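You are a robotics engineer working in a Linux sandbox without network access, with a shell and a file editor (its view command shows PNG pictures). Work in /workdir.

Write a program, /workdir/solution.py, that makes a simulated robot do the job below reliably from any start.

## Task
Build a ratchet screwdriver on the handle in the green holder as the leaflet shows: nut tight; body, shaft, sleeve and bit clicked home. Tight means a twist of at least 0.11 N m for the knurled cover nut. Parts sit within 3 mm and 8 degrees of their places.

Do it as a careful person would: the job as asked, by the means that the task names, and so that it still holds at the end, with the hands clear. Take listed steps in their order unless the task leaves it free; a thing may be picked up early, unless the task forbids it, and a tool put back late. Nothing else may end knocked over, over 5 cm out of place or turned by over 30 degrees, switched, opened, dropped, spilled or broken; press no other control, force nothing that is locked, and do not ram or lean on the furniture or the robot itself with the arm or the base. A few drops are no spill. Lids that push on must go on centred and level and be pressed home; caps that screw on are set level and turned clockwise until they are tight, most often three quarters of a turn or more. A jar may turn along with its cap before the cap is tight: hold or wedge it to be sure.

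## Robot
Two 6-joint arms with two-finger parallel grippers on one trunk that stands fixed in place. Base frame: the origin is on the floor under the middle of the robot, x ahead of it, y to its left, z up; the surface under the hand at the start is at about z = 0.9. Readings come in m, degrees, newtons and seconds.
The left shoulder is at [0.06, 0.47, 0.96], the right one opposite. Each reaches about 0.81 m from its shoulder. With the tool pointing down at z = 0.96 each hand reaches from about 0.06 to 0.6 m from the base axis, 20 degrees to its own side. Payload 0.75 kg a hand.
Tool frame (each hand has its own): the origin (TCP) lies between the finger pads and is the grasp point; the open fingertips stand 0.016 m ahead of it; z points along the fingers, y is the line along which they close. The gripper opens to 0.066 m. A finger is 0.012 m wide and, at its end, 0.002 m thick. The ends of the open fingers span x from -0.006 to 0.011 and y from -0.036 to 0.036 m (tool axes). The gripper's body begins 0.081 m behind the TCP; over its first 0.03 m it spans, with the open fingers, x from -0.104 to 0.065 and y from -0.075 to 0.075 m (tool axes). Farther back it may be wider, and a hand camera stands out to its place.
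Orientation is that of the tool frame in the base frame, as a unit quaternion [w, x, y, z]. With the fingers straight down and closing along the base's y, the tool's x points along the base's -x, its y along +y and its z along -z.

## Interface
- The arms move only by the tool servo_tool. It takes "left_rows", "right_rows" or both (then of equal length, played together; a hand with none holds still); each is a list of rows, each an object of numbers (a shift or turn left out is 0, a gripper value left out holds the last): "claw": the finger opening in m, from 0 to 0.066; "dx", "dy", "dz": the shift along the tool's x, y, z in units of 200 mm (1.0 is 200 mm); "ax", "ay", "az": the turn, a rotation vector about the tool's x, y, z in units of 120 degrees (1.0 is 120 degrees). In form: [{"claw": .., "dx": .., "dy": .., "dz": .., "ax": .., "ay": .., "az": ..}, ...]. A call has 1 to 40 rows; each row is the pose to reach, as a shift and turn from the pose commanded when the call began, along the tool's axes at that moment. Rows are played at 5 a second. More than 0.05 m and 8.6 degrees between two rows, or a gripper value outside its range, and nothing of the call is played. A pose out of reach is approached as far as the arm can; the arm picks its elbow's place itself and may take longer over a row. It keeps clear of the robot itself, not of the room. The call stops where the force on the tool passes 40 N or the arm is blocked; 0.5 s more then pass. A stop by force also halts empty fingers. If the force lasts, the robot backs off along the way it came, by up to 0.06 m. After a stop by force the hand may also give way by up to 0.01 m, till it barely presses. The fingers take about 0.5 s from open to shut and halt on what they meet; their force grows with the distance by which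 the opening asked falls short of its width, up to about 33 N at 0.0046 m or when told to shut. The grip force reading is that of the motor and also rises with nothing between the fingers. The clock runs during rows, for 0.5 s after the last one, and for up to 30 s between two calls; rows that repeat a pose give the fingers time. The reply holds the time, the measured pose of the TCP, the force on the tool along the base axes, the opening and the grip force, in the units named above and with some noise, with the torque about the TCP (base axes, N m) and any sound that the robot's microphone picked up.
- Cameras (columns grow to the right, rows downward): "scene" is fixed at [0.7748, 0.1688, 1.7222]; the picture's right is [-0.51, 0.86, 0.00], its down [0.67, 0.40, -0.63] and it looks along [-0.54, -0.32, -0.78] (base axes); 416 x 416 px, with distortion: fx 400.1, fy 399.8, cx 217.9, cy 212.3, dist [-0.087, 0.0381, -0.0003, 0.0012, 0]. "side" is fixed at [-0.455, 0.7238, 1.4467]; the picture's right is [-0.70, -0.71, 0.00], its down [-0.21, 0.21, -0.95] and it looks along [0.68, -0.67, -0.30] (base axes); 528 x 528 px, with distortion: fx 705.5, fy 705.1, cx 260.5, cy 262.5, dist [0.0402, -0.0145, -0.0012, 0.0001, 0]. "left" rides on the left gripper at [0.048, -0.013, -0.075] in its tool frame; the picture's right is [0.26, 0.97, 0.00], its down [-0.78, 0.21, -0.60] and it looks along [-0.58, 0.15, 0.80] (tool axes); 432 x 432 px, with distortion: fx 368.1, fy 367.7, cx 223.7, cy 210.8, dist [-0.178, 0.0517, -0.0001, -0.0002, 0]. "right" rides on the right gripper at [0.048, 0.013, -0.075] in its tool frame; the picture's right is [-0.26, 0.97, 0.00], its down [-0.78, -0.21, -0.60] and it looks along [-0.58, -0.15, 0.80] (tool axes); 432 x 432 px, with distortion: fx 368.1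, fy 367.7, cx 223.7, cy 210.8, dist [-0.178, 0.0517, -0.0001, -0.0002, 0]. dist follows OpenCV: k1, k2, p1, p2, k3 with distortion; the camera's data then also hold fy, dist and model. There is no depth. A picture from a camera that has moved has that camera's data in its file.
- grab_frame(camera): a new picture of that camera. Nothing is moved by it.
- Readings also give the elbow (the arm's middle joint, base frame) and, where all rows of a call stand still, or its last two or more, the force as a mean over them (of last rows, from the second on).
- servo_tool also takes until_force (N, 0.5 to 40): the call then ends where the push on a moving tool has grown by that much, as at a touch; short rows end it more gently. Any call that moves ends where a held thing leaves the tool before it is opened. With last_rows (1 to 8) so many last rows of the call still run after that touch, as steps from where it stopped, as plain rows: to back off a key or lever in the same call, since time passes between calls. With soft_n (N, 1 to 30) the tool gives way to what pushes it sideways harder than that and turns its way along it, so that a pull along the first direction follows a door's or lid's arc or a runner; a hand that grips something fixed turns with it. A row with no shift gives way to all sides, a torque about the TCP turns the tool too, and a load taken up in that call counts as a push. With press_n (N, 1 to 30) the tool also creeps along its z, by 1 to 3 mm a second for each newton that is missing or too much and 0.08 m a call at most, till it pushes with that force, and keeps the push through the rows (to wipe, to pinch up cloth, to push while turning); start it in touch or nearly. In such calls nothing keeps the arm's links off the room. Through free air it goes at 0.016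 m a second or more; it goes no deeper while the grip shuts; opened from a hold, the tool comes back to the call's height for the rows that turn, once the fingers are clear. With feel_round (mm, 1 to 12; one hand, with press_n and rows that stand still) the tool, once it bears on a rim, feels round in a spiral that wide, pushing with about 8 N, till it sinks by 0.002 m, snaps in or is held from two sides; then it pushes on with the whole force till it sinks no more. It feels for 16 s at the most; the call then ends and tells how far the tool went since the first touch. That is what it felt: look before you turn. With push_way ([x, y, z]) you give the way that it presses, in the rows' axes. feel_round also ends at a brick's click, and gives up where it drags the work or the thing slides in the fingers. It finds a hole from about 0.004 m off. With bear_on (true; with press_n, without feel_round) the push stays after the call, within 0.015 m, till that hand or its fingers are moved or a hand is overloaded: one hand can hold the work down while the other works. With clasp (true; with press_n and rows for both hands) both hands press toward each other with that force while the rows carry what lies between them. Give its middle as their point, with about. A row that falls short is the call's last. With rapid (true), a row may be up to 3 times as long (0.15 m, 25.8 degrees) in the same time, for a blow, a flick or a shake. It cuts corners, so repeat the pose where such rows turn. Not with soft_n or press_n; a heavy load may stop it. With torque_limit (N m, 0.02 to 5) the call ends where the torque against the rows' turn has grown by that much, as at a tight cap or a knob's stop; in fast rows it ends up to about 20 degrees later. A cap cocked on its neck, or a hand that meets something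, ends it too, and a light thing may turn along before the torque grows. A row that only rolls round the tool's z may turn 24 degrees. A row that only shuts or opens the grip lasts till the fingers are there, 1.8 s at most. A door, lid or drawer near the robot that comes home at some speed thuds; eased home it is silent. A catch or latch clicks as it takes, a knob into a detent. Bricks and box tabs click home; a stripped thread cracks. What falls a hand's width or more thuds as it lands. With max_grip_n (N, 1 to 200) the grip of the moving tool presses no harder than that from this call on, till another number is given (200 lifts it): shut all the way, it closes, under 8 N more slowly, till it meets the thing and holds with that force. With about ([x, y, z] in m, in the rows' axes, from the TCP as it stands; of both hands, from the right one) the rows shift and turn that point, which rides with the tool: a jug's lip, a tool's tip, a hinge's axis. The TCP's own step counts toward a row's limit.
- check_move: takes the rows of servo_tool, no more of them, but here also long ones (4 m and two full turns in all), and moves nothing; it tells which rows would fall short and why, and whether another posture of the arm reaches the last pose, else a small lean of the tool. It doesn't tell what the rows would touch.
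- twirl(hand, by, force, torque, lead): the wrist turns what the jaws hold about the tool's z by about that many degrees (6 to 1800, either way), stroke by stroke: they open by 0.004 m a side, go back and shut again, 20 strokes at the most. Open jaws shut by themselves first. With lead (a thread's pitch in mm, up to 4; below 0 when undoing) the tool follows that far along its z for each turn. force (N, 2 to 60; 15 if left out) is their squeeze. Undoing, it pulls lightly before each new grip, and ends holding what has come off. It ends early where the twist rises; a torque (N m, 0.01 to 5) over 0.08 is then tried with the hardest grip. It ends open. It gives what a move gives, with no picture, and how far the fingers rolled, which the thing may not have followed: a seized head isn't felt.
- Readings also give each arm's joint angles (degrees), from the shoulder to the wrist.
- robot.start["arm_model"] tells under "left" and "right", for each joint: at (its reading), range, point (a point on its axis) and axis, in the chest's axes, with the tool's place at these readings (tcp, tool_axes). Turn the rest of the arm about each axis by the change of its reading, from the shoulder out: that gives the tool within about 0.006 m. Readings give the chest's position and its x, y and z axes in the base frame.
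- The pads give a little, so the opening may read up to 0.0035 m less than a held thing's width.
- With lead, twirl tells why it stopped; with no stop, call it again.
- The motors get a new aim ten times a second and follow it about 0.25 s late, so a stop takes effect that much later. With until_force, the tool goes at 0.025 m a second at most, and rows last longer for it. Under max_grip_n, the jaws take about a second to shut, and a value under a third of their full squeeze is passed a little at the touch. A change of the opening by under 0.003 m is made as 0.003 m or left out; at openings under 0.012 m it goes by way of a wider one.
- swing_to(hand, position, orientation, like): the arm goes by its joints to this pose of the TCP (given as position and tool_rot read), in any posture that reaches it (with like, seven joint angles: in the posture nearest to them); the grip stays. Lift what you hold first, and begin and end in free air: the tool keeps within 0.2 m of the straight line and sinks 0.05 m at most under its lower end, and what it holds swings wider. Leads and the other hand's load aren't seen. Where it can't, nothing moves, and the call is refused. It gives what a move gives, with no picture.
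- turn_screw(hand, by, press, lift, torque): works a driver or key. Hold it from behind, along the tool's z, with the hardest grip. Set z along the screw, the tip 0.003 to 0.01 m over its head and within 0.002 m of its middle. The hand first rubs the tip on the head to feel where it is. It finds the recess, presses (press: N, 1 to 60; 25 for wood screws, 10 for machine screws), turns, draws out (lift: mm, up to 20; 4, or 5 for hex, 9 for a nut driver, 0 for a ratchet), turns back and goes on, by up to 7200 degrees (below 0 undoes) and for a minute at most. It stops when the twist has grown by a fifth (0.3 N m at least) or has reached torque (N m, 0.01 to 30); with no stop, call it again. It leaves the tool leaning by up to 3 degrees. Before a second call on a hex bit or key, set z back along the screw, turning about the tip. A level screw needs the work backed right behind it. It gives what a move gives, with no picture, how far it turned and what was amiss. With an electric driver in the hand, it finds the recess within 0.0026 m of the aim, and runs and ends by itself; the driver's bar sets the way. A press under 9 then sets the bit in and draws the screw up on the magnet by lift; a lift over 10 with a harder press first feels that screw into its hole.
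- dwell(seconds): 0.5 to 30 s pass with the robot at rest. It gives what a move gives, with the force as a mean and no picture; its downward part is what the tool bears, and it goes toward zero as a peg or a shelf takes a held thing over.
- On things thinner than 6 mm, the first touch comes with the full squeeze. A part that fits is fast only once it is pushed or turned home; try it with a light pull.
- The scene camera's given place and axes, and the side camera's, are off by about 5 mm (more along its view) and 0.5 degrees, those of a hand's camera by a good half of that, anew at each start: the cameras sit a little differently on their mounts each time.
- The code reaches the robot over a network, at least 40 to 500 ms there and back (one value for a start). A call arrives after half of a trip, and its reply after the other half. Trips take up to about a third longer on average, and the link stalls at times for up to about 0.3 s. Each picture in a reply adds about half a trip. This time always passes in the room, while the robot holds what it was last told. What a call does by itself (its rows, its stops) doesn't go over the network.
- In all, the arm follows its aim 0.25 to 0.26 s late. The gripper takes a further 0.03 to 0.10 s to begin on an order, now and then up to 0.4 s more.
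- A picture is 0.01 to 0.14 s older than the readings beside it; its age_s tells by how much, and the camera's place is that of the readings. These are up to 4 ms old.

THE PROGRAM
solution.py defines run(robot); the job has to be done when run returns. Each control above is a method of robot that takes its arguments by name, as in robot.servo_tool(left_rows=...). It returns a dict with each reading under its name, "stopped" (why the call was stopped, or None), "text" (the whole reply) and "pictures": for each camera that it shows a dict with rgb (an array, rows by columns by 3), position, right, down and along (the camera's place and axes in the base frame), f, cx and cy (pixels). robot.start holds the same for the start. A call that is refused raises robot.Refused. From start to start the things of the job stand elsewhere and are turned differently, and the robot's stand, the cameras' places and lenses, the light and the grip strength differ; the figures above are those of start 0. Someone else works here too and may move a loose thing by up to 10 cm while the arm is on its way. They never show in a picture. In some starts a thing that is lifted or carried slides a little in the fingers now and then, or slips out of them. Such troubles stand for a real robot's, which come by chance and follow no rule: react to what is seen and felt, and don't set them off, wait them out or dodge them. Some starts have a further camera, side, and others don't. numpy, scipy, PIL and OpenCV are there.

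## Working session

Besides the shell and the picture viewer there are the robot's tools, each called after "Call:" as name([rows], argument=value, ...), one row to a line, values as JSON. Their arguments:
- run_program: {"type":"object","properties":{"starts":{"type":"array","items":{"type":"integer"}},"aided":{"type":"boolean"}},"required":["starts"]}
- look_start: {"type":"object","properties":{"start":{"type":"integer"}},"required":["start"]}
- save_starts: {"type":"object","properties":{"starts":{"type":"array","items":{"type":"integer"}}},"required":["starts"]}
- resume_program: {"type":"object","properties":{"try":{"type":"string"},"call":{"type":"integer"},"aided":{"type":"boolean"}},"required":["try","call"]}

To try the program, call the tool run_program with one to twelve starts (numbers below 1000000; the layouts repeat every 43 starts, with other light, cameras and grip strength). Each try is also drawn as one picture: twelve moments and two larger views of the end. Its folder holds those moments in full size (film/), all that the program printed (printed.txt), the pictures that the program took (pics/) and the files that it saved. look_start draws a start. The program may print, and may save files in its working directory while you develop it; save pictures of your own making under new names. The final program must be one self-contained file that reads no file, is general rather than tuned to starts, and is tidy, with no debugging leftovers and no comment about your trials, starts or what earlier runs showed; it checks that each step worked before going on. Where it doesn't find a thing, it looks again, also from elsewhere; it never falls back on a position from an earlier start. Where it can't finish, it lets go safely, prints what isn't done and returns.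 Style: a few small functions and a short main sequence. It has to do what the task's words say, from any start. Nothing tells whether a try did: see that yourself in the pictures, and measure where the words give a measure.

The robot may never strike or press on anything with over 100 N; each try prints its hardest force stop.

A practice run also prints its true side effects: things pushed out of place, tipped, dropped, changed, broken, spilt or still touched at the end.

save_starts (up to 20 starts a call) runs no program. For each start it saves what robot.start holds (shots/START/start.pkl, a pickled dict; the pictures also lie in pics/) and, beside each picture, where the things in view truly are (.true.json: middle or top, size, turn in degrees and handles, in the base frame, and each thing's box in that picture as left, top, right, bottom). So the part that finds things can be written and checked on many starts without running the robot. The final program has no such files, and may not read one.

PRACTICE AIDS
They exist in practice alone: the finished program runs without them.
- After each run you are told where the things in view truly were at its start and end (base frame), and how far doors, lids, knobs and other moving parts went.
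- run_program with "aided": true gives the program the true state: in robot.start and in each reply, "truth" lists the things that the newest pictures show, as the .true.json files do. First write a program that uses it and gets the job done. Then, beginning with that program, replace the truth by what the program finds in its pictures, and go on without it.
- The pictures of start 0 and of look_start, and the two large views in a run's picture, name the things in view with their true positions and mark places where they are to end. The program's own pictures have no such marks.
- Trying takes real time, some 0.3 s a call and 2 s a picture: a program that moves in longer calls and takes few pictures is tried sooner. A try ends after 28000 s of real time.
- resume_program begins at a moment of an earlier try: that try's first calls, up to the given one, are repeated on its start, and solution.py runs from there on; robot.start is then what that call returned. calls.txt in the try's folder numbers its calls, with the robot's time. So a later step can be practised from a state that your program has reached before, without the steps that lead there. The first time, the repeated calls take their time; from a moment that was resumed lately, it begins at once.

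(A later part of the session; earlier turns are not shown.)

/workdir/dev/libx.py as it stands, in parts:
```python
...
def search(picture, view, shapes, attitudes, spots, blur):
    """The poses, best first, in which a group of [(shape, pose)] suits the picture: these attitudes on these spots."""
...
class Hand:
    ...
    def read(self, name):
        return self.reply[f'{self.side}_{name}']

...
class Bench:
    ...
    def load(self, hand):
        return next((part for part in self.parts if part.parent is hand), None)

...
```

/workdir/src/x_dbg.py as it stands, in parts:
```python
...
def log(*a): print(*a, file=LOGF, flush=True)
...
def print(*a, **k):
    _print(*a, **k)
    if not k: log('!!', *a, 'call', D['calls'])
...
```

View /workdir/v/a.png

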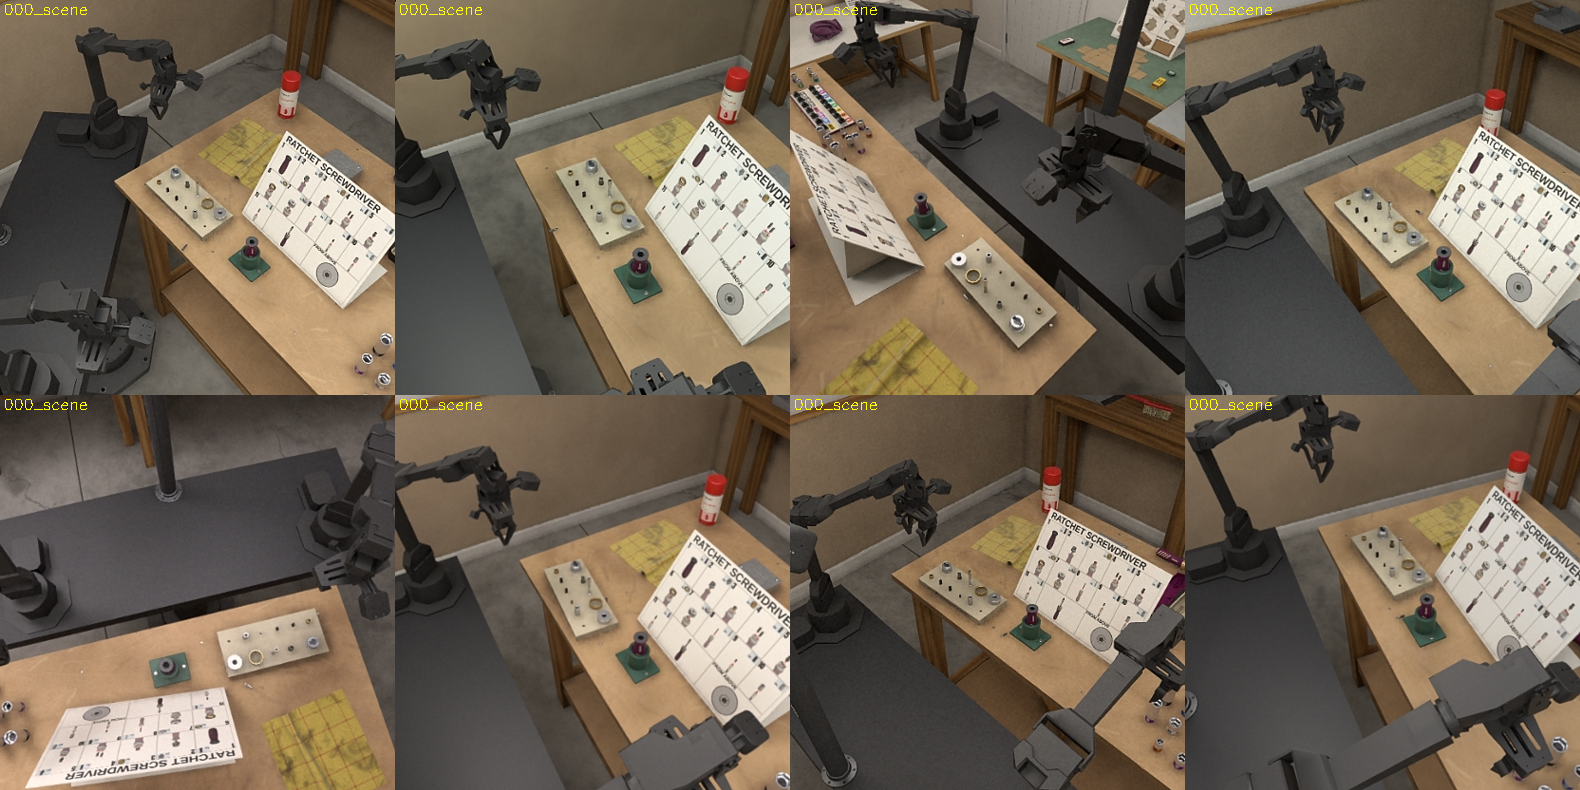

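```bash
cd /workdir/runs; for f in 0[23]*_start*/log.txt; do grep -H -B3 "< .*left the tool" $f | cut -c1-170 | grep -v "among" | tail -3 | sed 's/log.txt//' ; done | head -60
```

```text
033_start3/-   look 78 r d4.0 [-1.4 -1.3 -8.3 0.0 -0.2 -0.0] 0.68 body:-1.00 collar:0.64 [0.4 -0.0 0.1 -0.1 0.2 0.0] T [0.348, -0.196] y-91 t0 z1.05
033_start3/-   look 79 r d1.2 [-0.5 -0.0 0.7 0.1 -0.1 -0.2] 0.35/0.50 body:0.70 collar:0.39 [5.0 0.1 -0.7 -0.0 7.1 0.4] T [0.362, -0.182] y-92 t10 z1.047
033_start3/:     < 295 stopped in row 4 (right hand): the held thing left the tool; the commanded pose is now the measured one heard: thud stopped in row 4 (right 
033_start6/-   look 91 r d0.7 [-0.0 -0.5 -0.9 0.1 -0.2 0.0] 0.70  nut:0.73 [0.1 -0.1 0.0 0.0 -0.0 0.0] T [0.443, -0.049] y-94 t0 z0.925
033_start6/-  picked F[5.2, 5.9, 0.9] w37.7
033_start6/:     < 463 stopped in row 8 (right hand): the held thing left the tool; the commanded pose is now the measured one stopped in row 8 (right hand): the h
034_start3/-   look 19 l d0.8 [0.3 0.3 0.0 -0.1 0.1 0.1] 0.68  body:0.67 [0.2 0.1 -0.0 -0.0 -0.1 0.0] T [0.392, 0.196] y-90 t0 z0.905
034_start3/-   look 20 l d0.8 [-0.6 -0.6 0.2 0.0 -0.1 0.1] 0.72  body:0.75 [-0.2 -0.7 0.1 -0.1 -0.2 0.2] T [0.392, 0.196] y-90 t0 z0.905
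034_start3/:     < 37 stopped in row 8 (left hand): the held thing left the tool; the commanded pose is now the measured one
034_start6/-   look 23 r d0.7 [0.0 0.1 -0.1 -0.0 -0.0 0.0] 0.65  bit:0.68 [-0.0 -0.2 0.0 -0.0 0.1 -0.0] T [0.514, -0.12] y6 t90 z0.9
034_start6/-  picked F[-4.6, -4.2, -2.4] w23.8
034_start6/:     < 49 stopped in row 8 (right hand): the held thing left the tool; the commanded pose is now the measured one
036_start0/-   look 21 l d0.8 [-0.3 0.0 0.0 0.1 -0.0 0.0] 0.67  body:0.65 [0.1 0.0 -0.0 0.1 -0.0 0.1] T [0.425, 0.192] y-90 t0 z0.905
036_start0/-  picked F[1.7, -1.2, -1.8] w29.6
036_start0/:     < 38 stopped in row 6 (left hand): the held thing left the tool; the commanded pose is now the measured one
036_start12/-   look 23 l d0.7 [0.1 0.2 0.0 -0.1 -0.0 -0.0] 0.70  body:0.68 [0.0 0.1 0.0 0.1 0.1 0.0] T [0.464, 0.167] y-102 t0 z0.905
036_start12/-  picked F[5.1, -5.3, 0.8] w29.5
036_start12/:     < 44 stopped in row 5 (left hand): the held thing left the tool; the commanded pose is now the measured one
036_start16/-   look 84 r d0.7 [0.4 0.1 -0.2 -0.1 0.0 -0.0] 0.61  collar:0.61 [0.1 0.0 -0.1 0.0 0.0 0.0] T [0.452, 0.057] y-91 t0 z0.925
036_start16/-  picked F[-5.5, -6.3, -3.1] w37.6
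036_start16/:     < 376 stopped in row 8 (right hand): the held thing left the tool; the commanded pose is now the measured one
037_start23/-   look 149 r d0.8 [-0.2 0.3 0.2 -0.0 0.0 -0.1] 0.58  collar:0.59 [-0.0 0.0 -0.0 0.1 -0.2 0.0] T [0.455, 0.006] y-89 t0 z0.925
037_start23/-  picked F[-4.7, -6.8, -3.5] w37.8
037_start23/:     < 438 stopped in row 6 (right hand): the held thing left the tool; the commanded pose is now the measured one
038_start29/-   look 100 r d0.8 [-0.3 0.0 0.2 0.1 -0.0 0.0] 0.67  nut:0.72 [0.1 0.0 -0.0 0.1 -0.0 -0.0] T [0.337, 0.022] y-113 t0 z0.9
038_start29/-  picked F[2.3, 7.7, 1.0] w38.0
038_start29/:     < 452 stopped in row 5 (right hand): the held thing left the tool; the commanded pose is now the measured one heard: thud
038_start31/-  picked F[-3.1, -2.5, -2.8] w5.2
038_start31/-   route bit [-49. -62. 226.] [ 0.  0. 25.] 0s
038_start31/:     < 763 stopped in row 17 (right hand): the held thing left the tool; the commanded pose is now the measured one heard: thud, thud
```

```bash
cd /workdir/runs; grep -A60 "MOUNT bit" 038_start32/log.txt | grep -v "sight\|among" | sed -n '12,42p' | cut -c1-190; echo; tail -22 038_start35/log.txt | cut -c1-190
```

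```text
   look 169 r d4.0 [-2.2 -1.0 -0.5 -0.2 -0.4 -0.1] 0.76 board:0.88 bit:0.52 [-1.8 -0.1 0.0 0.1 0.3 3.0] T [0.389, 0.001] y139 t0 z0.925
   look 170 r d0.5 [-0.0 -0.0 0.0 -0.0 -0.0 -0.0] 0.79 board:0.89 bit:0.58 [0.0 0.0 0.0 -0.1 -0.0 0.1] T [0.389, 0.001] y139 t0 z0.925
 plan bit right cost 16 lean 20 20 w6 to sleeve up [0.372, -0.17, 1.12] [53, 33, 65, 8, 64, -23] [46, 3, 71, -5, 86, 14] 0s
   look 171 r d2.6 [-2.6 -0.9 -0.9 -0.6 -0.7 -0.6] 0.74  bit:0.58 [0.0 -0.1 0.0 -0.4 0.4 0.6] T [0.389, 0.001] y139 t0 z0.925
   look 172 r d0.9 [0.0 0.1 0.1 -0.1 -0.1 -0.1] 0.72  bit:0.59 [-0.0 -0.0 0.0 -0.1 -0.1 0.4] T [0.389, 0.001] y139 t0 z0.925
   look 173 r d0.8 [-0.0 -0.1 0.0 0.1 0.1 0.1] 0.66  bit:0.55 [-0.0 -0.1 0.0 -0.2 -0.1 -0.3] T [0.389, 0.001] y139 t0 z0.925
  picked F[5.2, 7.4, 1.6] w4.9
   route bit [-43. -62. 202.] [0. 0. 0.] 0s
   look 174 r d4.0 [-0.9 0.5 0.8 -0.2 0.4 -0.3] 0.70 sleeve:0.65 bit:0.74 [-0.3 -0.2 -0.0 0.6 -0.5 0.3] T [0.37, -0.172] y93 t2 z1.157
   look 175 r d0.9 [0.1 -0.0 -0.7 -0.0 -0.1 0.1] 0.73 sleeve:0.70 bit:0.71 [-0.1 -0.0 0.0 0.1 -0.1 0.2] T [0.373, -0.171] y94 t1 z1.139
     enter [1.2 2.2 -0.7 -0.3 0.6 0.1] F[-2.4, -1.7, -1.2] w4.9 11
     sink [1.2 1.3 4.2 1.2 -1.1 0.1] F[4.8, 4.1, 11.9] w5.3 6
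   look 176 r d0.9 [0.7 0.9 0.2 0.2 -0.7 0.4] 0.62/0.67 sleeve:0.75 bit:0.47 [-0.3 0.0 0.1 0.6 -0.6 2.0] T [0.374, -0.169] y94 t13 z1.13
   look 177 r d1.9 [2.6 1.7 0.3 0.1 -0.2 0.3] 0.66 sleeve:0.67 bit:0.64 [-2.3 -0.1 -0.4 -0.9 -3.0 -1.9] T [0.378, -0.167] y96 t9 z1.151
   look 178 r d0.5 [-0.0 -0.0 0.0 -0.0 0.0 -0.0] 0.72 sleeve:0.70 bit:0.68 [-0.0 0.0 0.0 -0.1 -0.1 -0.2] T [0.378, -0.167] y96 t9 z1.151
   look 179 r d0.5 [-0.0 -0.0 -0.0 -0.0 0.0 -0.0] 0.72 sleeve:0.69 bit:0.70 [-0.0 0.0 0.0 -0.0 0.1 -0.1] T [0.378, -0.167] y96 t9 z1.151
   look 180 r d0.9 [-0.0 -0.2 -0.3 -0.1 0.0 -0.0] 0.69 sleeve:0.71 bit:0.61 [0.2 0.0 0.1 -0.0 0.3 0.2] T [0.372, -0.171] y94 t7 z1.137
     enter [1.5 1.7 -1.9 -0.7 0.9 -0.0] F[-1.8, -1.3, -1.1] w5.3 4
     sink [0.5 0.4 3.6 1.1 -1.0 0.1] F[0.2, 0.6, 8.3] w5.3 5
   look 181 r d0.9 [-0.3 0.2 -0.3 0.2 -0.0 0.0] 0.68 sleeve:0.74 bit:0.47 [-0.1 -0.0 -0.1 -0.1 0.1 -0.1] T [0.373, -0.169] y93 t7 z1.128
   look 182 r d0.5 [-0.0 -0.0 0.0 -0.0 0.0 0.0] 0.70 sleeve:0.74 bit:0.61 [-0.1 -0.1 0.0 0.2 -0.1 0.3] T [0.373, -0.169] y93 t7 z1.128
  release [2.7 0.9 7.8 4.4 -8.4 -3.5] F[0.2, 0.6, 8.3] w5.3
     < 845  heard: thud, thud, thud, thud
!! the bit is not where it was call 846
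 recover [None, None] [12.2, 16.7]
MOUNT bit call 849 clock 1898.9 real 1808
 find bit
   look 183 r d4.0 [0.7 -0.9 0.7 -0.1 0.7 -0.2] 0.59  board:0.91 T [0.391, 0.124] y-94 t0 z0.9
  glance bit 0.51 [0.576, 0.103, 0.903] T [0.478, -0.122] y-51 t90 z0.898
   look 189 r d4.0 [0.8 0.9 1.4 -0.2 0.2 -0.0] 0.69  board:0.93 T 
  glance bit 0.74 [0.48, -0.123, 0.903] T [0.478, -0.122] y-51 t90 z0.898

     sink [-0.2 0.1 0.6 0.7 -0.5 0.1] F[1.5, 1.4, 4.6] w5.2 5
   look 250 r d0.9 [0.2 -0.0 0.2 0.0 -0.1 -0.0] 0.75 sleeve:0.83 bit:0.55 [-0.0 0.0 -0.0 0.0 0.1 -0.0] T [0.373, -0.17] y91 t2 z1.126
  release [-0.4 -0.2 6.8 0.7 -0.7 0.1] F[1.5, 1.4, 4.6] w5.2
   look 251 r d1.1 [-0.1 -0.0 0.1 -0.0 0.2 0.1] 0.70  bit:0.54 [0.1 -0.1 1.8 0.1 0.1 -0.7] T [0.372, -0.17] y91 t2 z1.126
   look 252 r d1.8 [-0.2 0.3 0.8 -0.3 0.1 -0.0] 0.69  bit:0.47 [-0.1 0.1 -0.1 0.0 -0.0 0.9] T [0.372, -0.17] y91 t2 z1.126
   look 253 r d1.1 [0.2 -0.2 0.5 -0.1 -0.1 -0.0] 0.68/0.68  bit:0.45 [-0.0 0.0 0.2 0.0 0.0 0.2] T [0.372, -0.17] y91 t2 z1.126
     < 1094  heard: snap
     press 12 F[1.2, 0.8, 0.6] w4.4 2
   look 254 r d0.9 [-0.0 0.1 -0.0 0.0 -0.0 0.0] 0.69/0.70  bit:0.34 [0.1 -0.1 -0.1 0.2 0.1 0.5] T [0.373, -0.17] y90 t1 z1.12
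!! the bit is not where it was call 1098
 recover [None, None] [14.4, 16.8]
MOUNT bit call 1101 clock 2329.1 real 2099
 find bit
   look 255 r d0.5 [-0.0 0.0 -0.0 -0.0 -0.0 -0.0] 0.63/0.63  bit:0.30 [-0.0 0.0 0.1 -0.1 -0.0 0.2] T [0.373, -0.17] y90 t1 z1.12
    among 31 23 35 39 31 32 [-0.3 0.2 0.2 0.4 0.2 3.4] yaw 5
   look 256 r d0.5 [-0.0 0.0 -0.0 -0.0 -0.0 -0.0] 0.64 holder:0.60 bit:0.48 [-0.0 0.0 -0.3 -0.1 -0.1 0.0] T [0.373, -0.17] y90 t1 z1.12
    among 31 32 41 41 45 36 [-0.1 0.1 -1.0 0.2 -0.6 40.0] yaw 45
 found [ 0.37  -0.173  1.119] T [0.373, -0.17] y90 t1 z1.12
   look 257 r d0.5 [-0.1 0.0 0.4 0.1 -0.0 -0.0] 0.64  bit:0.48 [-0.0 0.0 -0.3 -0.0 -0.0 -0.3] T [0.373, -0.17] y90 t1 z1.12
   look 258 r d0.5 [-0.1 -0.1 0.2 0.0 -0.0 -0.0] 0.64  bit:0.53 [0.0 -0.0 0.0 0.0 0.0 -0.1] T [0.373, -0.17] y90 t1 z1.12
DONE bit yaw 45 T [0.373, -0.17] y90 t1 z1.12
END calls 1107 real 2121
```

```bash
cd /workdir/runs; python - <<'E'
import glob,re,collections,numpy as np
R=collections.defaultdict(list); EN=collections.defaultdict(list)
for f in sorted(glob.glob('03[4-8]_*/log.txt')):
    cur=None;n=0;dest=None
    L=open(f).read().split('\n')
    for i,l in enumerate(L):
        if l.startswith('MOUNT'): cur=l.split()[1]
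        if l.startswith(' plan') and ' to ' in l:
            dest=l.split(' to ')[1].split()[0]; n=0; q=re.findall(r'\[([^\]]*)\]',l)[-1]; waist=float(q.split(',')[0])
        if l.strip().startswith('sink'):
            n+=1
            e=[float(x) for x in re.search(r'\[([^\]]*)\]',L[i-1]).group(1).split()] if 'enter' in L[i-1] else None
            s=[float(x) for x in re.search(r'\[([^\]]*)\]',l).group(1).split()]
            if e and dest!='board':
                c,sn=np.cos(np.radians(waist)),np.sin(np.radians(waist))
                EN[cur].append((e[0]*c+e[1]*sn,-e[0]*sn+e[1]*c,e[2],s[2],n,f[:-8]))
        if 'release' in l and n: R[cur+('' if dest!='board' else '_b')].append(n); n=0
for k,v in R.items(): print(k,len(v),sorted(collections.Counter(v).items()))
for k,v in EN.items():
    a=np.array([x[:4] for x in v]); print(k,len(v),'mean',a.mean(0).round(1),'sd',a.std(0).round(1))
for k in ('bit','sleeve'):
    print(k,[(round(float(a),1),round(float(b),1),c,d,n) for a,b,c,d,n,f in EN[k] if d>2.6])
E
```

```text
body 42 [(1, 42)]
bush 43 [(1, 42), (11, 1)]
pawl 85 [(1, 82), (2, 1), (3, 1), (9, 1)]
gear 42 [(1, 42)]
collar 42 [(1, 42)]
nut 40 [(1, 40)]
shaft 41 [(1, 32), (2, 2), (3, 1), (4, 3), (12, 2), (13, 1)]
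magnet 37 [(1, 31), (2, 2), (3, 3), (6, 1)]
sleeve 37 [(1, 35), (2, 2)]
bit 28 [(1, 24), (2, 4)]
shaft_b 9 [(1, 9)]
body 42 mean [ 0.  -0.1 -2.7 -0.4] sd [0.7 0.4 1.1 0.7]
bush 58 mean [ 0.5  0.2 -2.4  0.7] sd [0.6 0.6 1.1 1.2]
pawl 96 mean [ 0.5  0.4 -2.2  1.7] sd [0.7 0.7 1.8 4.8]
gear 42 mean [ 0.4 -0.1 -2.8 -0.3] sd [0.7 0.5 1.1 0.9]
collar 42 mean [ 0.5 -0.1 -2.7  0.9] sd [0.5 0.5 1.1 0.8]
nut 40 mean [ 0.5  0.1 -2.8 -0.3] sd [0.7 0.5 1.  0.5]
shaft 88 mean [ 1.2  0.1 -1.4  3.9] sd [1.  0.7 1.5 4.4]
magnet 50 mean [ 1.1 -0.  -2.6  2.1] sd [1.  0.7 1.3 1.6]
sleeve 39 mean [ 0.9 -0.2 -2.4  0.4] sd [0.9 0.6 1.7 2. ]
bit 32 mean [ 1.  -0.2 -1.6  1. ] sd [1.  0.8 0.9 1.2]
bit [(1.8, -0.9, 0.9, 4.7, 1), (2.4, 0.7, -0.7, 4.2, 1), (2.3, 0.1, -1.9, 3.6, 2)]
sleeve [(1.2, -1.5, 2.9, 11.7, 1)]
```

```bash
cd /workdir/runs; python - <<'E'
import glob,re,collections,numpy as np
R=collections.defaultdict(list)
for f in sorted(glob.glob('03[4-8]_*/log.txt')):
    cur=None;dest=None
    L=open(f).read().split('\n')
    for i,l in enumerate(L):
        if l.startswith('MOUNT'): cur=l.split()[1]
        if l.startswith(' plan') and ' to ' in l: dest=l.split(' to ')[1].split()[0]
        if 'release' in l and dest not in('board','table'):
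            e=[float(x) for x in re.search(r'\[([^\]]*)\]',l).group(1).split()]
            bad=any(x.startswith('!!') for x in L[i+1:i+4])
            R[cur].append((round(float(np.hypot(e[3],e[4])),1),round(float(np.hypot(e[0],e[1])),1),'BAD' if bad else '',f[:-8]))
for k,v in R.items():
    v.sort(); print(k,len(v),'median',v[len(v)//2][0],v[-4:],[x for x in v[:-4] if x[2]])
E
cd ..; grep -A14 "MOUNT pawl 1" runs/038_start35/log.txt | head -3 | cut -c1-200; awk '/MOUNT pawl 1/{c++} c==1' runs/038_start35/log.txt | grep -v among | sed -n '10,200p' | grep "enter\|sink\|release\|!!\|picked\|plan" | cut -c1-120 | head -40
```

```text
body 42 median 0.4 [(0.6, 0.5, '', '034_start0'), (0.7, 0.2, '', '036_start16'), (0.7, 0.4, '', '038_start27'), (0.8, 0.3, '', '036_start15')] []
bush 43 median 0.7 [(2.1, 0.8, '', '038_start32'), (2.1, 1.1, '', '038_start19'), (2.2, 0.3, '', '038_start27'), (2.5, 0.9, '', '036_start6')] []
pawl 85 median 0.5 [(2.0, 5.4, 'BAD', '038_start35'), (2.2, 1.0, '', '038_start29'), (2.8, 0.6, '', '036_start6'), (12.2, 9.2, '', '038_start28')] [(1.3, 1.1, 'BAD', '037_start17')]
gear 42 median 0.6 [(1.0, 0.1, '', '037_start24'), (1.9, 0.8, '', '036_start6'), (3.9, 1.3, '', '034_start2'), (11.2, 4.8, '', '036_start2')] []
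collar 42 median 0.4 [(1.2, 0.7, '', '036_start17'), (3.2, 0.4, '', '036_start14'), (20.4, 4.8, '', '034_start14'), (26.0, 7.8, '', '037_start17')] [(0.4, 0.4, 'BAD', '038_start31')]
nut 40 median 0.4 [(0.8, 0.5, '', '034_start2'), (0.8, 0.6, '', '034_start8'), (1.2, 0.9, '', '037_start17'), (1.4, 1.3, '', '036_start16')] []
shaft 41 median 0.7 [(1.9, 0.9, '', '036_start16'), (3.0, 1.4, '', '038_start33'), (4.3, 1.4, 'BAD', '034_start3'), (10.7, 4.9, '', '034_start14')] []
magnet 37 median 1.1 [(2.1, 1.1, '', '034_start10'), (2.2, 0.4, '', '037_start17'), (2.2, 0.6, '', '034_start9'), (2.7, 1.7, 'BAD', '037_start12')] []
sleeve 37 median 0.5 [(1.4, 0.4, '', '037_start23'), (1.7, 0.1, '', '037_start12'), (1.8, 0.4, '', '038_start19'), (3.4, 1.8, '', '034_start5')] []
bit 28 median 1.1 [(2.6, 0.9, '', '036_start3'), (7.1, 5.6, '', '034_start2'), (9.5, 2.8, 'BAD', '038_start32'), (11.7, 3.1, '', '038_start26')] []
MOUNT pawl 1 call 156 clock 350.7 real 423
 plan pawl 1 left cost 68 lean 10 10 w5 to table up [0.287, -0.004, 0.9] [-52, 13, 94, 9, 67, -62] [-63, 30, 72, -3, 69, 17] 12s
   look 45 l d4.0 [0.3 1.2 0.5 0.4 0.7 0.2] 0.76  pawl 1:0.64 [-0.1 -0.1 -0.0 0.3 0.0 -0.8] T [0.349, 0.154] y-83 t0 z0.916 | [0.354, 0.109] y-83 t0 z0.916
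 plan pawl 1 right cost 13 lean 5 5 w5 to body up [0.372, -0.164, 1.019] [63, 33, 66, 3, 77, -38] [46, 13, 74, -4, 89, 4
  picked F[3.3, 5.8, 0.6] w3.6
     enter [-0.7 1.1 4.4 -0.1 0.1 -0.1] F[2.6, 0.9, 8.9] w3.6 6
     sink [3.8 -1.1 12.8 1.2 -1.6 -0.3] F[2.6, 0.6, 10.3] w3.6 9
     enter [0.1 0.6 2.2 -0.0 0.9 0.2] F[-0.4, -1.0, 4.5] w3.6 10
     sink [0.5 0.7 16.8 1.2 -1.3 -0.1] F[6.2, 5.2, 15.9] w3.6 3
     enter [0.5 0.1 2.3 -0.4 0.6 0.3] F[3.6, 2.3, 11.4] w3.6 5
     sink [0.5 0.2 16.9 1.0 -1.0 0.1] F[-2.3, -2.8, 6.3] w3.6 3
     enter [1.3 1.2 1.5 -0.2 -0.5 0.1] F[5.6, 4.4, 10.1] w3.6 6
     sink [2.9 -0.4 14.8 1.0 -1.3 -0.2] F[8.5, 6.2, 15.8] w3.6 3
     enter [0.2 1.0 1.6 0.2 1.0 0.1] F[4.0, 2.5, 10.8] w3.6 15
     sink [0.3 0.8 16.6 1.1 -1.1 -0.1] F[4.6, 4.3, 13.7] w3.6 3
     enter [0.1 0.3 1.6 0.5 -0.2 0.2] F[4.9, 4.1, 12.8] w3.6 8
     sink [0.2 0.8 16.6 1.0 -1.0 0.0] F[4.7, 4.7, 13.2] w3.6 3
     enter [0.9 0.8 2.2 -0.1 -0.1 0.3] F[-1.3, -2.8, 0.1] w3.6 18
     sink [0.9 1.2 16.9 1.3 -1.1 0.2] F[-1.9, -1.3, 3.4] w3.6 3
     enter [2.3 1.4 1.3 -0.6 0.2 -0.3] F[-2.0, -1.7, -0.3] w3.6 19
     sink [5.9 -1.9 10.7 1.2 -1.8 -0.4] F[7.3, 2.2, 9.4] w3.6 12
     enter [1.5 -1.9 0.6 -0.7 0.3 0.1] F[-0.8, -0.7, 1.3] w3.6 23
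     sink [-1.6 1.7 2.4 0.9 -0.8 0.3] F[4.8, 5.7, 11.9] w3.6 16
  release [-4.9 2.3 7.2 0.1 -2.0 16.2] F[4.8, 5.7, 11.9] w3.6
!! the pawl 1 is not where it was call 416
```

```bash
cd /workdir/runs/038_start35; grep -n "picked F\[3.3, 5.8" -A14 log.txt | cut -c1-200; grep -n "release \[-4.9" -B4 -A3 log.txt | cut -c1-200;  awk '/MOUNT pawl 1/{c++} c>=2' log.txt | grep "plan\|found\|!!\|release\|picked" | head -24 | cut -c1-150
```

```text
96:  picked F[3.3, 5.8, 0.6] w3.6
97-   route pawl 1 [-13. -27. 170.] [ 0.  0. 25.] 0s
98-   look 53 r d4.0 [-0.3 -0.1 -0.6 -0.1 0.1 0.5] 0.64 body:0.61 pawl 1:0.69 [-0.1 -0.0 -0.1 0.1 0.3 0.1] T [0.373, -0.158] y91 t1 z1.054 | [0.354, 0.109] y-83 t0 z0.916
99-   look 54 r d0.9 [-0.3 0.0 0.4 -0.0 0.1 0.1] 0.63/0.63 body:0.58 pawl 1:0.31 [0.3 -0.0 0.0 0.0 0.1 -0.1] T [0.375, -0.161] y90 t0 z1.044 | [0.354, 0.109] y-83 t0 z0.916
100-   look 55 r d0.5 [-0.0 0.0 0.0 -0.0 0.0 0.0] 0.64 body:0.58 pawl 1:-1.00 [-0.6 0.0 -0.4 0.0 1.4 -0.0] T [0.375, -0.161] y90 t0 z1.044 | [0.354, 0.109] y-83 t0 z0.916
101-    among 31 48 44 37 38 11 27 35 26 25 28 30 23 31 34 20 [-4.4 0.0 -4.8 -0.1 -10.2 0.1] yaw -180
102-     enter [-0.7 1.1 4.4 -0.1 0.1 -0.1] F[2.6, 0.9, 8.9] w3.6 6
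103-     sink [3.8 -1.1 12.8 1.2 -1.6 -0.3] F[2.6, 0.6, 10.3] w3.6 9
104-   look 56 r d1.5 [0.9 -0.7 -0.8 0.2 0.2 0.1] 0.60 body:0.57 pawl 1:-1.00 [-0.3 0.0 -0.2 0.0 0.7 -0.0] T [0.373, -0.161] y90 t21 z1.033 | [0.354, 0.109] y-83 t0 z0.916
105-   look 57 r d1.1 [-0.1 -0.7 -0.5 0.0 0.1 0.3] 0.62 body:0.58 pawl 1:-1.00 [-0.0 -0.0 -0.0 -0.0 0.0 0.0] T [0.367, -0.16] y91 t20 z1.054 | [0.354, 0.109] y-83 t0 z0.916
106-   look 58 r d0.8 [0.3 0.1 0.1 0.1 0.0 0.0] 0.63 body:0.55 pawl 1:-1.00 [0.0 -0.0 0.0 -0.0 -0.0 0.0] T [0.368, -0.159] y90 t20 z1.04 | [0.354, 0.109] y-83 t0 z0.916
107-     enter [0.1 0.6 2.2 -0.0 0.9 0.2] F[-0.4, -1.0, 4.5] w3.6 10
108-     sink [0.5 0.7 16.8 1.2 -1.3 -0.1] F[6.2, 5.2, 15.9] w3.6 3
109-   look 59 r d0.8 [-0.2 0.6 0.2 0.0 -0.1 0.1] 0.63 body:0.51 pawl 1:-1.00 [-0.0 -0.0 -0.0 -0.0 0.1 0.0] T [0.366, -0.156] y90 t19 z1.038 | [0.354, 0.109] y-83 t0 z0.916
110-   look 60 r d1.2 [-0.2 -0.2 -0.3 0.1 -0.0 0.1] 0.64 body:0.63 pawl 1:-1.00 [0.0 -0.0 0.0 -0.0 -0.0 0.1] T [0.367, -0.159] y91 t21 z1.056 | [0.354, 0.109] y-83 t0 z0.916
141-   look 79 r d1.3 [0.1 -0.0 -0.3 0.1 0.1 -0.0] 0.62 body:0.61 pawl 1:-1.00 [-0.0 0.0 -0.0 -0.0 0.0 -0.0] T [0.365, -0.16] y107 t30 z1.046 | [0.354, 0.109] y-83 t0 z0.916
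142-     enter [1.5 -1.9 0.6 -0.7 0.3 0.1] F[-0.8, -0.7, 1.3] w3.6 23
143-     sink [-1.6 1.7 2.4 0.9 -0.8 0.3] F[4.8, 5.7, 11.9] w3.6 16
144-   look 80 r d1.1 [0.2 0.5 -0.1 -0.1 -0.2 0.0] 0.62/0.63 body:0.50 pawl 1:-1.00 [-0.0 0.0 -0.0 -0.0 0.0 -0.0] T [0.361, -0.159] y107 t59 z1.033 | [0.354, 0.109] y-83 t0 z0.916
145:  release [-4.9 2.3 7.2 0.1 -2.0 16.2] F[4.8, 5.7, 11.9] w3.6
146-     < 415  heard: thud
147-!! the pawl 1 is not where it was call 416
148- recover [None, None] [10.8, 10.8]
 found [ 0.319 -0.214  0.902] T [0.307, -0.204] y64 t90 z0.9 | [0.354, 0.109] y-83 t0 z0.916
 plan pawl 1 right cost 122 lean 40 -50 w8 to table up [0.347, -0.026, 0.925] [69, 8, 118, -45, 66, 118] [76, 32, 79, -53, 74, -76] 18s
!! the pawl 1 is not where it was call 448
 found [ 0.319 -0.213  0.903] T [0.307, -0.204] y64 t90 z0.9 | [0.354, 0.109] y-83 t0 z0.916
 plan pawl 1 right cost 138 lean 45 -44 w8 to table up [0.346, -0.045, 0.925] [71, 10, 119, -49, 68, 123] [71, 18, 99, -52, 51, -90] 28s
!! the pawl 1 is not where it was call 455
 found [ 0.319 -0.213  0.902] T [0.307, -0.204] y64 t90 z0.9 | [0.354, 0.109] y-83 t0 z0.916
 plan pawl 1 right cost 122 lean 40 -50 w8 to table up [0.346, -0.045, 0.925] [69, 8, 118, -45, 66, 118] [75, 40, 64, -48, 92, -69] 19s
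!! the pawl 1 is not where it was call 474
 found [ 0.318 -0.213  0.902] T [0.307, -0.204] y64 t90 z0.9 | [0.354, 0.109] y-83 t0 z0.916
 plan pawl 1 right cost 142 lean -35 55 w8 to table up [0.346, -0.044, 0.925] [68, 8, 117, -40, 64, -66] [68, 12, 114, -80, 31, 103] 25s
  picked F[0.4, -0.6, -1.7] w3.6
  release [1.0 2.8 1.3 -0.3 -0.9 0.3] F[0.6, 1.6, 2.2] w3.6
 plan pawl 1 right cost 21 lean 10 11 w5 to body up [0.373, -0.162, 1.018] [58, 28, 70, -4, 73, 25] [48, 11, 77, -8, 85, 48] 0s
  picked F[1.0, 1.1, -0.2] w3.6
  release [0.2 0.4 6.3 0.1 0.5 0.8] F[1.0, 0.0, -0.3] w3.6
 plan pawl 2 left cost 67 lean 10 10 w5 to table up [0.286, -0.023, 0.9] [-55, 20, 84, 9, 71, -64] [-65, 33, 66, -3, 71, 16] 13s
  picked F[3.4, -6.0, 0.5] w3.6
  release [-0.6 0.6 -0.3 1.2 0.8 -0.1] F[2.0, -3.2, 7.7] w3.6
 plan pawl 2 right cost 11 lean 0 1 w5 to body up [0.371, -0.182, 1.019] [64, 32, 68, 0, 80, -36] [43, 13, 74, -1, 93, 43] 0s
  picked F[3.8, 6.8, 0.9] w3.6
  release [0.4 -0.3 3.6 -0.3 -0.3 0.3] F[0.2, -1.0, -2.1] w3.6
 plan gear left cost 56 lean 10 10 w11 to table up [0.286, -0.023, 0.9] [-45, 20, 83, 1, 67, -7] [-65, 33, 66, 0, 72, 0] 30s
  picked F[-0.8, 0.7, -1.7] w9.6
```

```bash
cd /workdir/runs/038_start35; python - <<'E'
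import cv2,numpy as np
ims=[cv2.imread(f'{n:03d}pawl1.jpg')[130:480,270:620] for n in (53,54,55,57)]
cv2.imwrite('/workdir/v/a.png',np.hstack(ims))
E
cd ..; grep -h "plan pawl.*to body" 03[4-8]_*/log.txt | awk '{print $8}' | sort -n | uniq -c | tr '\n' ' '
```

```text
      5 0      22 5      19 10       4 15      19 20      11 25       4 30       3 35 
```

View /workdir/v/a.png

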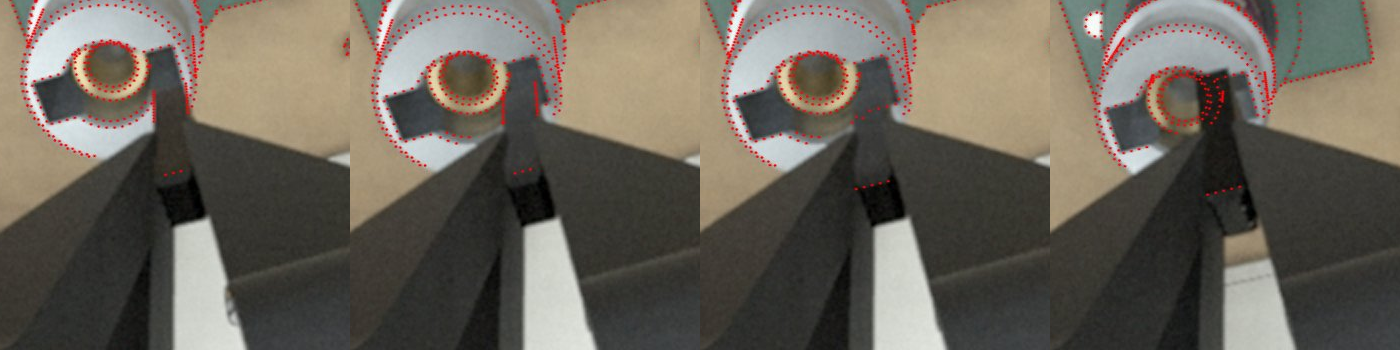

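```bash
cd /workdir/runs; python - <<'E'
import glob,re,collections,numpy as np
EN=collections.defaultdict(list)
for f in sorted(glob.glob('03[4-8]_*/log.txt')):
    L=open(f).read().split('\n')
    for i,l in enumerate(L):
        if l.startswith('MOUNT'): cur=l.split()[1]
        if l.strip().startswith('sink') and 'enter' in L[i-1]:
            e=[float(x) for x in re.search(r'\[([^\]]*)\]',L[i-1]).group(1).split()]
            j=i+1
            while 'look' in L[j] and j<i+2 or 'among' in L[j] or (j<i+5 and 'among' in L[j+1]): j+=1
            ok='release' in L[j]
            if e[2]>-0.8: EN[cur].append((e[2],'+' if ok else '-'))
for k,v in EN.items(): print(k,' '.join(f'{a}{b}' for a,b in sorted(v)))
E
grep -n "picked" 038_start26/log.txt | tail -1; awk '/MOUNT bit/{c++} c==1' 038_start26/log.txt | tail -24 | cut -c1-170;  awk '/MOUNT bit/{c++} c==2' 038_start26/log.txt | head -7 | cut -c1-170
```

```text
shaft -0.5- -0.5- -0.5- -0.5- -0.4+ -0.4- -0.3+ -0.3- -0.3- -0.3- -0.3- -0.2- -0.2- -0.2- -0.1- -0.1- 0.0+ 0.1- 0.1- 0.1- 0.2- 0.4+ 0.4- 0.4- 0.4- 0.6- 0.6- 0.6- 0.9+ 1.0- 1.1- 1.3- 1.3- 1.4- 1.7-
bit -0.7- -0.1- 0.9- 1.6+
sleeve -0.6- -0.3+ 2.9- 3.2-
collar -0.6+
bush -0.7- -0.4- -0.3-
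pawl -0.1+ 0.6+ 0.6+ 1.3- 1.5- 1.6- 1.6- 2.2- 2.2- 2.3- 4.4-
magnet 0.5+ 0.5- 1.0- 1.1-
body -0.7+
290:  picked F[1.0, 0.4, -0.6] w5.3
   look 143 r d0.5 [0.0 0.0 -0.0 -0.0 -0.0 0.0] 0.85 board:0.94 bit:0.70 [0.0 0.1 0.0 0.0 0.1 0.0] T [0.352, 0.02] y-12 t0 z0.925
    among 70 52 48 36 56 65 [0.0 0.1 0.0 0.1 0.1 0.0] yaw 21
 plan bit right cost 11 lean 20 20 w6 to sleeve up [0.373, -0.175, 1.12] [60, 31, 68, -3, 62, 11] [45, 3, 72, -5, 85, 15] 0s
   look 144 r d1.9 [-0.0 -0.2 -0.6 0.2 -0.3 0.2] 0.68  bit:0.64 [0.0 0.0 0.0 -0.2 0.3 -2.7] T [0.352, 0.02] y-12 t0 z0.925
   look 145 r d0.8 [-0.1 0.1 -0.1 0.0 0.0 -0.1] 0.68  bit:0.60 [-0.0 -0.2 -0.0 -0.0 0.0 -0.8] T [0.352, 0.02] y-12 t0 z0.925
   look 146 r d0.8 [0.1 0.1 -0.2 -0.1 -0.0 0.1] 0.64  bit:0.54 [0.1 -0.0 0.0 -0.0 0.1 -0.4] T [0.352, 0.02] y-12 t0 z0.925
  picked F[1.0, 0.4, -0.6] w5.3
   route bit [-46. -76. 227.] [ 0.  0. 25.] 1s
   look 147 r d3.4 [-0.6 -0.7 -0.2 0.4 0.0 -0.4] 0.77 sleeve:0.78 bit:0.72 [0.4 -0.1 -0.2 0.4 -0.1 0.8] T [0.371, -0.169] y-30 t1 z1.149
   look 148 r d0.7 [-0.1 0.0 0.1 -0.0 0.0 0.1] 0.76 sleeve:0.75 bit:0.67 [0.1 -0.0 -0.1 0.2 0.1 0.5] T [0.372, -0.17] y-29 t1 z1.139
     enter [0.1 0.0 -1.4 -0.4 0.3 -1.0] F[-3.7, -4.5, -5.0] w5.3 13
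     sink [-0.1 0.6 0.3 0.5 -0.2 -0.1] F[-0.3, -0.7, 0.7] w5.3 4
   look 149 r d0.9 [0.1 0.3 0.2 0.1 -0.1 0.1] 0.72 sleeve:0.84 bit:0.46 [-0.1 0.0 -0.0 -0.1 -0.3 0.2] T [0.373, -0.169] y-29 t1 z1.126
   look 150 r d0.5 [0.0 0.0 0.0 -0.0 0.0 0.0] 0.74 sleeve:0.83 bit:0.61 [0.0 -0.0 0.1 -0.0 0.1 -0.4] T [0.373, -0.169] y-29 t1 z1.126
    among 51 55 41 39 61 49 43 35 48 38 33 32 29 31 32 51 [-3.7 -0.1 0.2 -0.8 -10.6 -3.0] yaw 3
  release [2.7 1.6 7.7 6.6 -9.7 3.1] F[-0.3, -0.7, 0.7] w5.3
   look 151 r d1.1 [0.0 0.0 0.1 0.0 0.0 -0.1] 0.69  bit:0.51 [0.1 -0.2 -0.3 0.1 -0.0 -0.3] T [0.373, -0.17] y-29 t1 z1.126
   look 152 r d2.2 [-0.7 -0.6 0.6 0.2 0.4 -0.2] 0.72  bit:0.51 [-0.1 0.1 1.6 0.4 0.3 0.8] T [0.373, -0.17] y-29 t1 z1.126
   look 153 r d0.9 [-0.1 -0.2 0.1 -0.0 -0.0 -0.0] 0.72  bit:0.51 [-0.1 0.1 0.0 0.0 -0.0 0.2] T [0.373, -0.17] y-29 t1 z1.126
     < 727  heard: snap
     press 12 F[-0.5, -1.8, 0.9] w4.4 2
   look 154 r d0.9 [0.1 -0.2 0.1 -0.0 -0.0 -0.1] 0.72/0.74  bit:0.35 [0.2 -0.2 0.4 -0.1 -0.0 0.7] T [0.373, -0.169] y-17 t1 z1.12
!! the bit is not where it was call 731
 recover [None, None] [14.5, 12.8]
MOUNT bit call 734 clock 1640.0 real 1451
 find bit
   look 155 r d0.5 [-0.0 0.0 -0.0 -0.0 -0.0 -0.0] 0.68  bit:0.46 [-0.0 0.1 -0.1 0.1 0.1 -0.1] T [0.373, -0.169] y-17 t1 z1.12
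    among 40 27 46 32 44 42 [-0.3 0.6 -0.4 1.3 0.4 -1.1] yaw 1
   look 156 r d0.5 [-0.0 0.0 -0.0 -0.0 -0.0 0.0] 0.68 holder:0.70 bit:0.46 [-0.0 0.0 -0.0 0.0 0.0 -0.0] T [0.373, -0.169] y-17 t1 z1.12
    among 46 46 41 41 44 37 [-0.0 0.0 -0.0 0.1 0.0 -0.1] yaw 0
   look 157 r d4.0 [0.3 1.9 -0.2 -0.2 -0.0 -0.2] 0.71  board:0.91 T 
```

```bash
cd /workdir; cat dev/yw.py | head -30; python - <<'E'
import cv2,numpy as np,pickle
out=[]
for run,ns in (('038_start26',(144,149,152,154)),('038_start35',(251,254,257,258))):
    S={s[0]:s for s in pickle.load(open(f'runs/{run}/shots.pkl','rb'))}
    row=[];row2=[]
    for n in ns:
        ov=cv2.imread(f'runs/{run}/{n:03d}bit.jpg')
        rgb=S[n][2]['rgb'][...,::-1]
        cx,cy=215,175
        row.append(cv2.resize((255*(rgb[cy-65:cy+65,cx-65:cx+65]/255.)**.7).astype(np.uint8),(390,390),interpolation=cv2.INTER_CUBIC))
        row2.append(cv2.resize(ov[2*(cy-65):2*(cy+65),2*(cx-65):2*(cx+65)],(390,390),interpolation=cv2.INTER_CUBIC))
    out+= [np.hstack(row),np.hstack(row2)]
cv2.imwrite('v/a.png',np.vstack(out))
E
```

```text
from rt import *
def setup(run,st,n):
    S={e[0]:e for e in pickle.load(open(f'/workdir/runs/{run}/shots.pkl','rb'))}
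    b=load(run,st); _,side,data,old,mnt,w=S[n]; h=b.right if side=='right' else b.left
    h.angles=lambda:joints(side,old); h.offsets=np.zeros(6); h.checked=h.angles()+.2; h.width=lambda:w
    return b,h,Picture(data)
if __name__=='__main__':
  for run,st,name,ns in (('031_start7','bit','sleeve',(113,114,115,116)),('031_start7','collar','gear',(68,)),('031_start7','bush','body',(24,))):
    for n in ns:
        b,h,pic=setup(run,st,n); part=[p for p in b.parts if p.name==name][0]; b.parts[-1].known=False
        look(b,h,part,{part:SEATED},pic); h.checked=h.angles(); start_=part.local; out=[]
        for yaw in range(-30,30,5) if name!='body' else range(-90,90,15):
            part.local=start_@spin(z=yaw); m=look(b,h,part,{part:SEATED*[.3,.3,.1,.3,.3,2]},pic)
            out.append('%.0f:%.3f'%(azimuth(part.pose()[:,0]),m[part]))
        print(name,n,*out)
```

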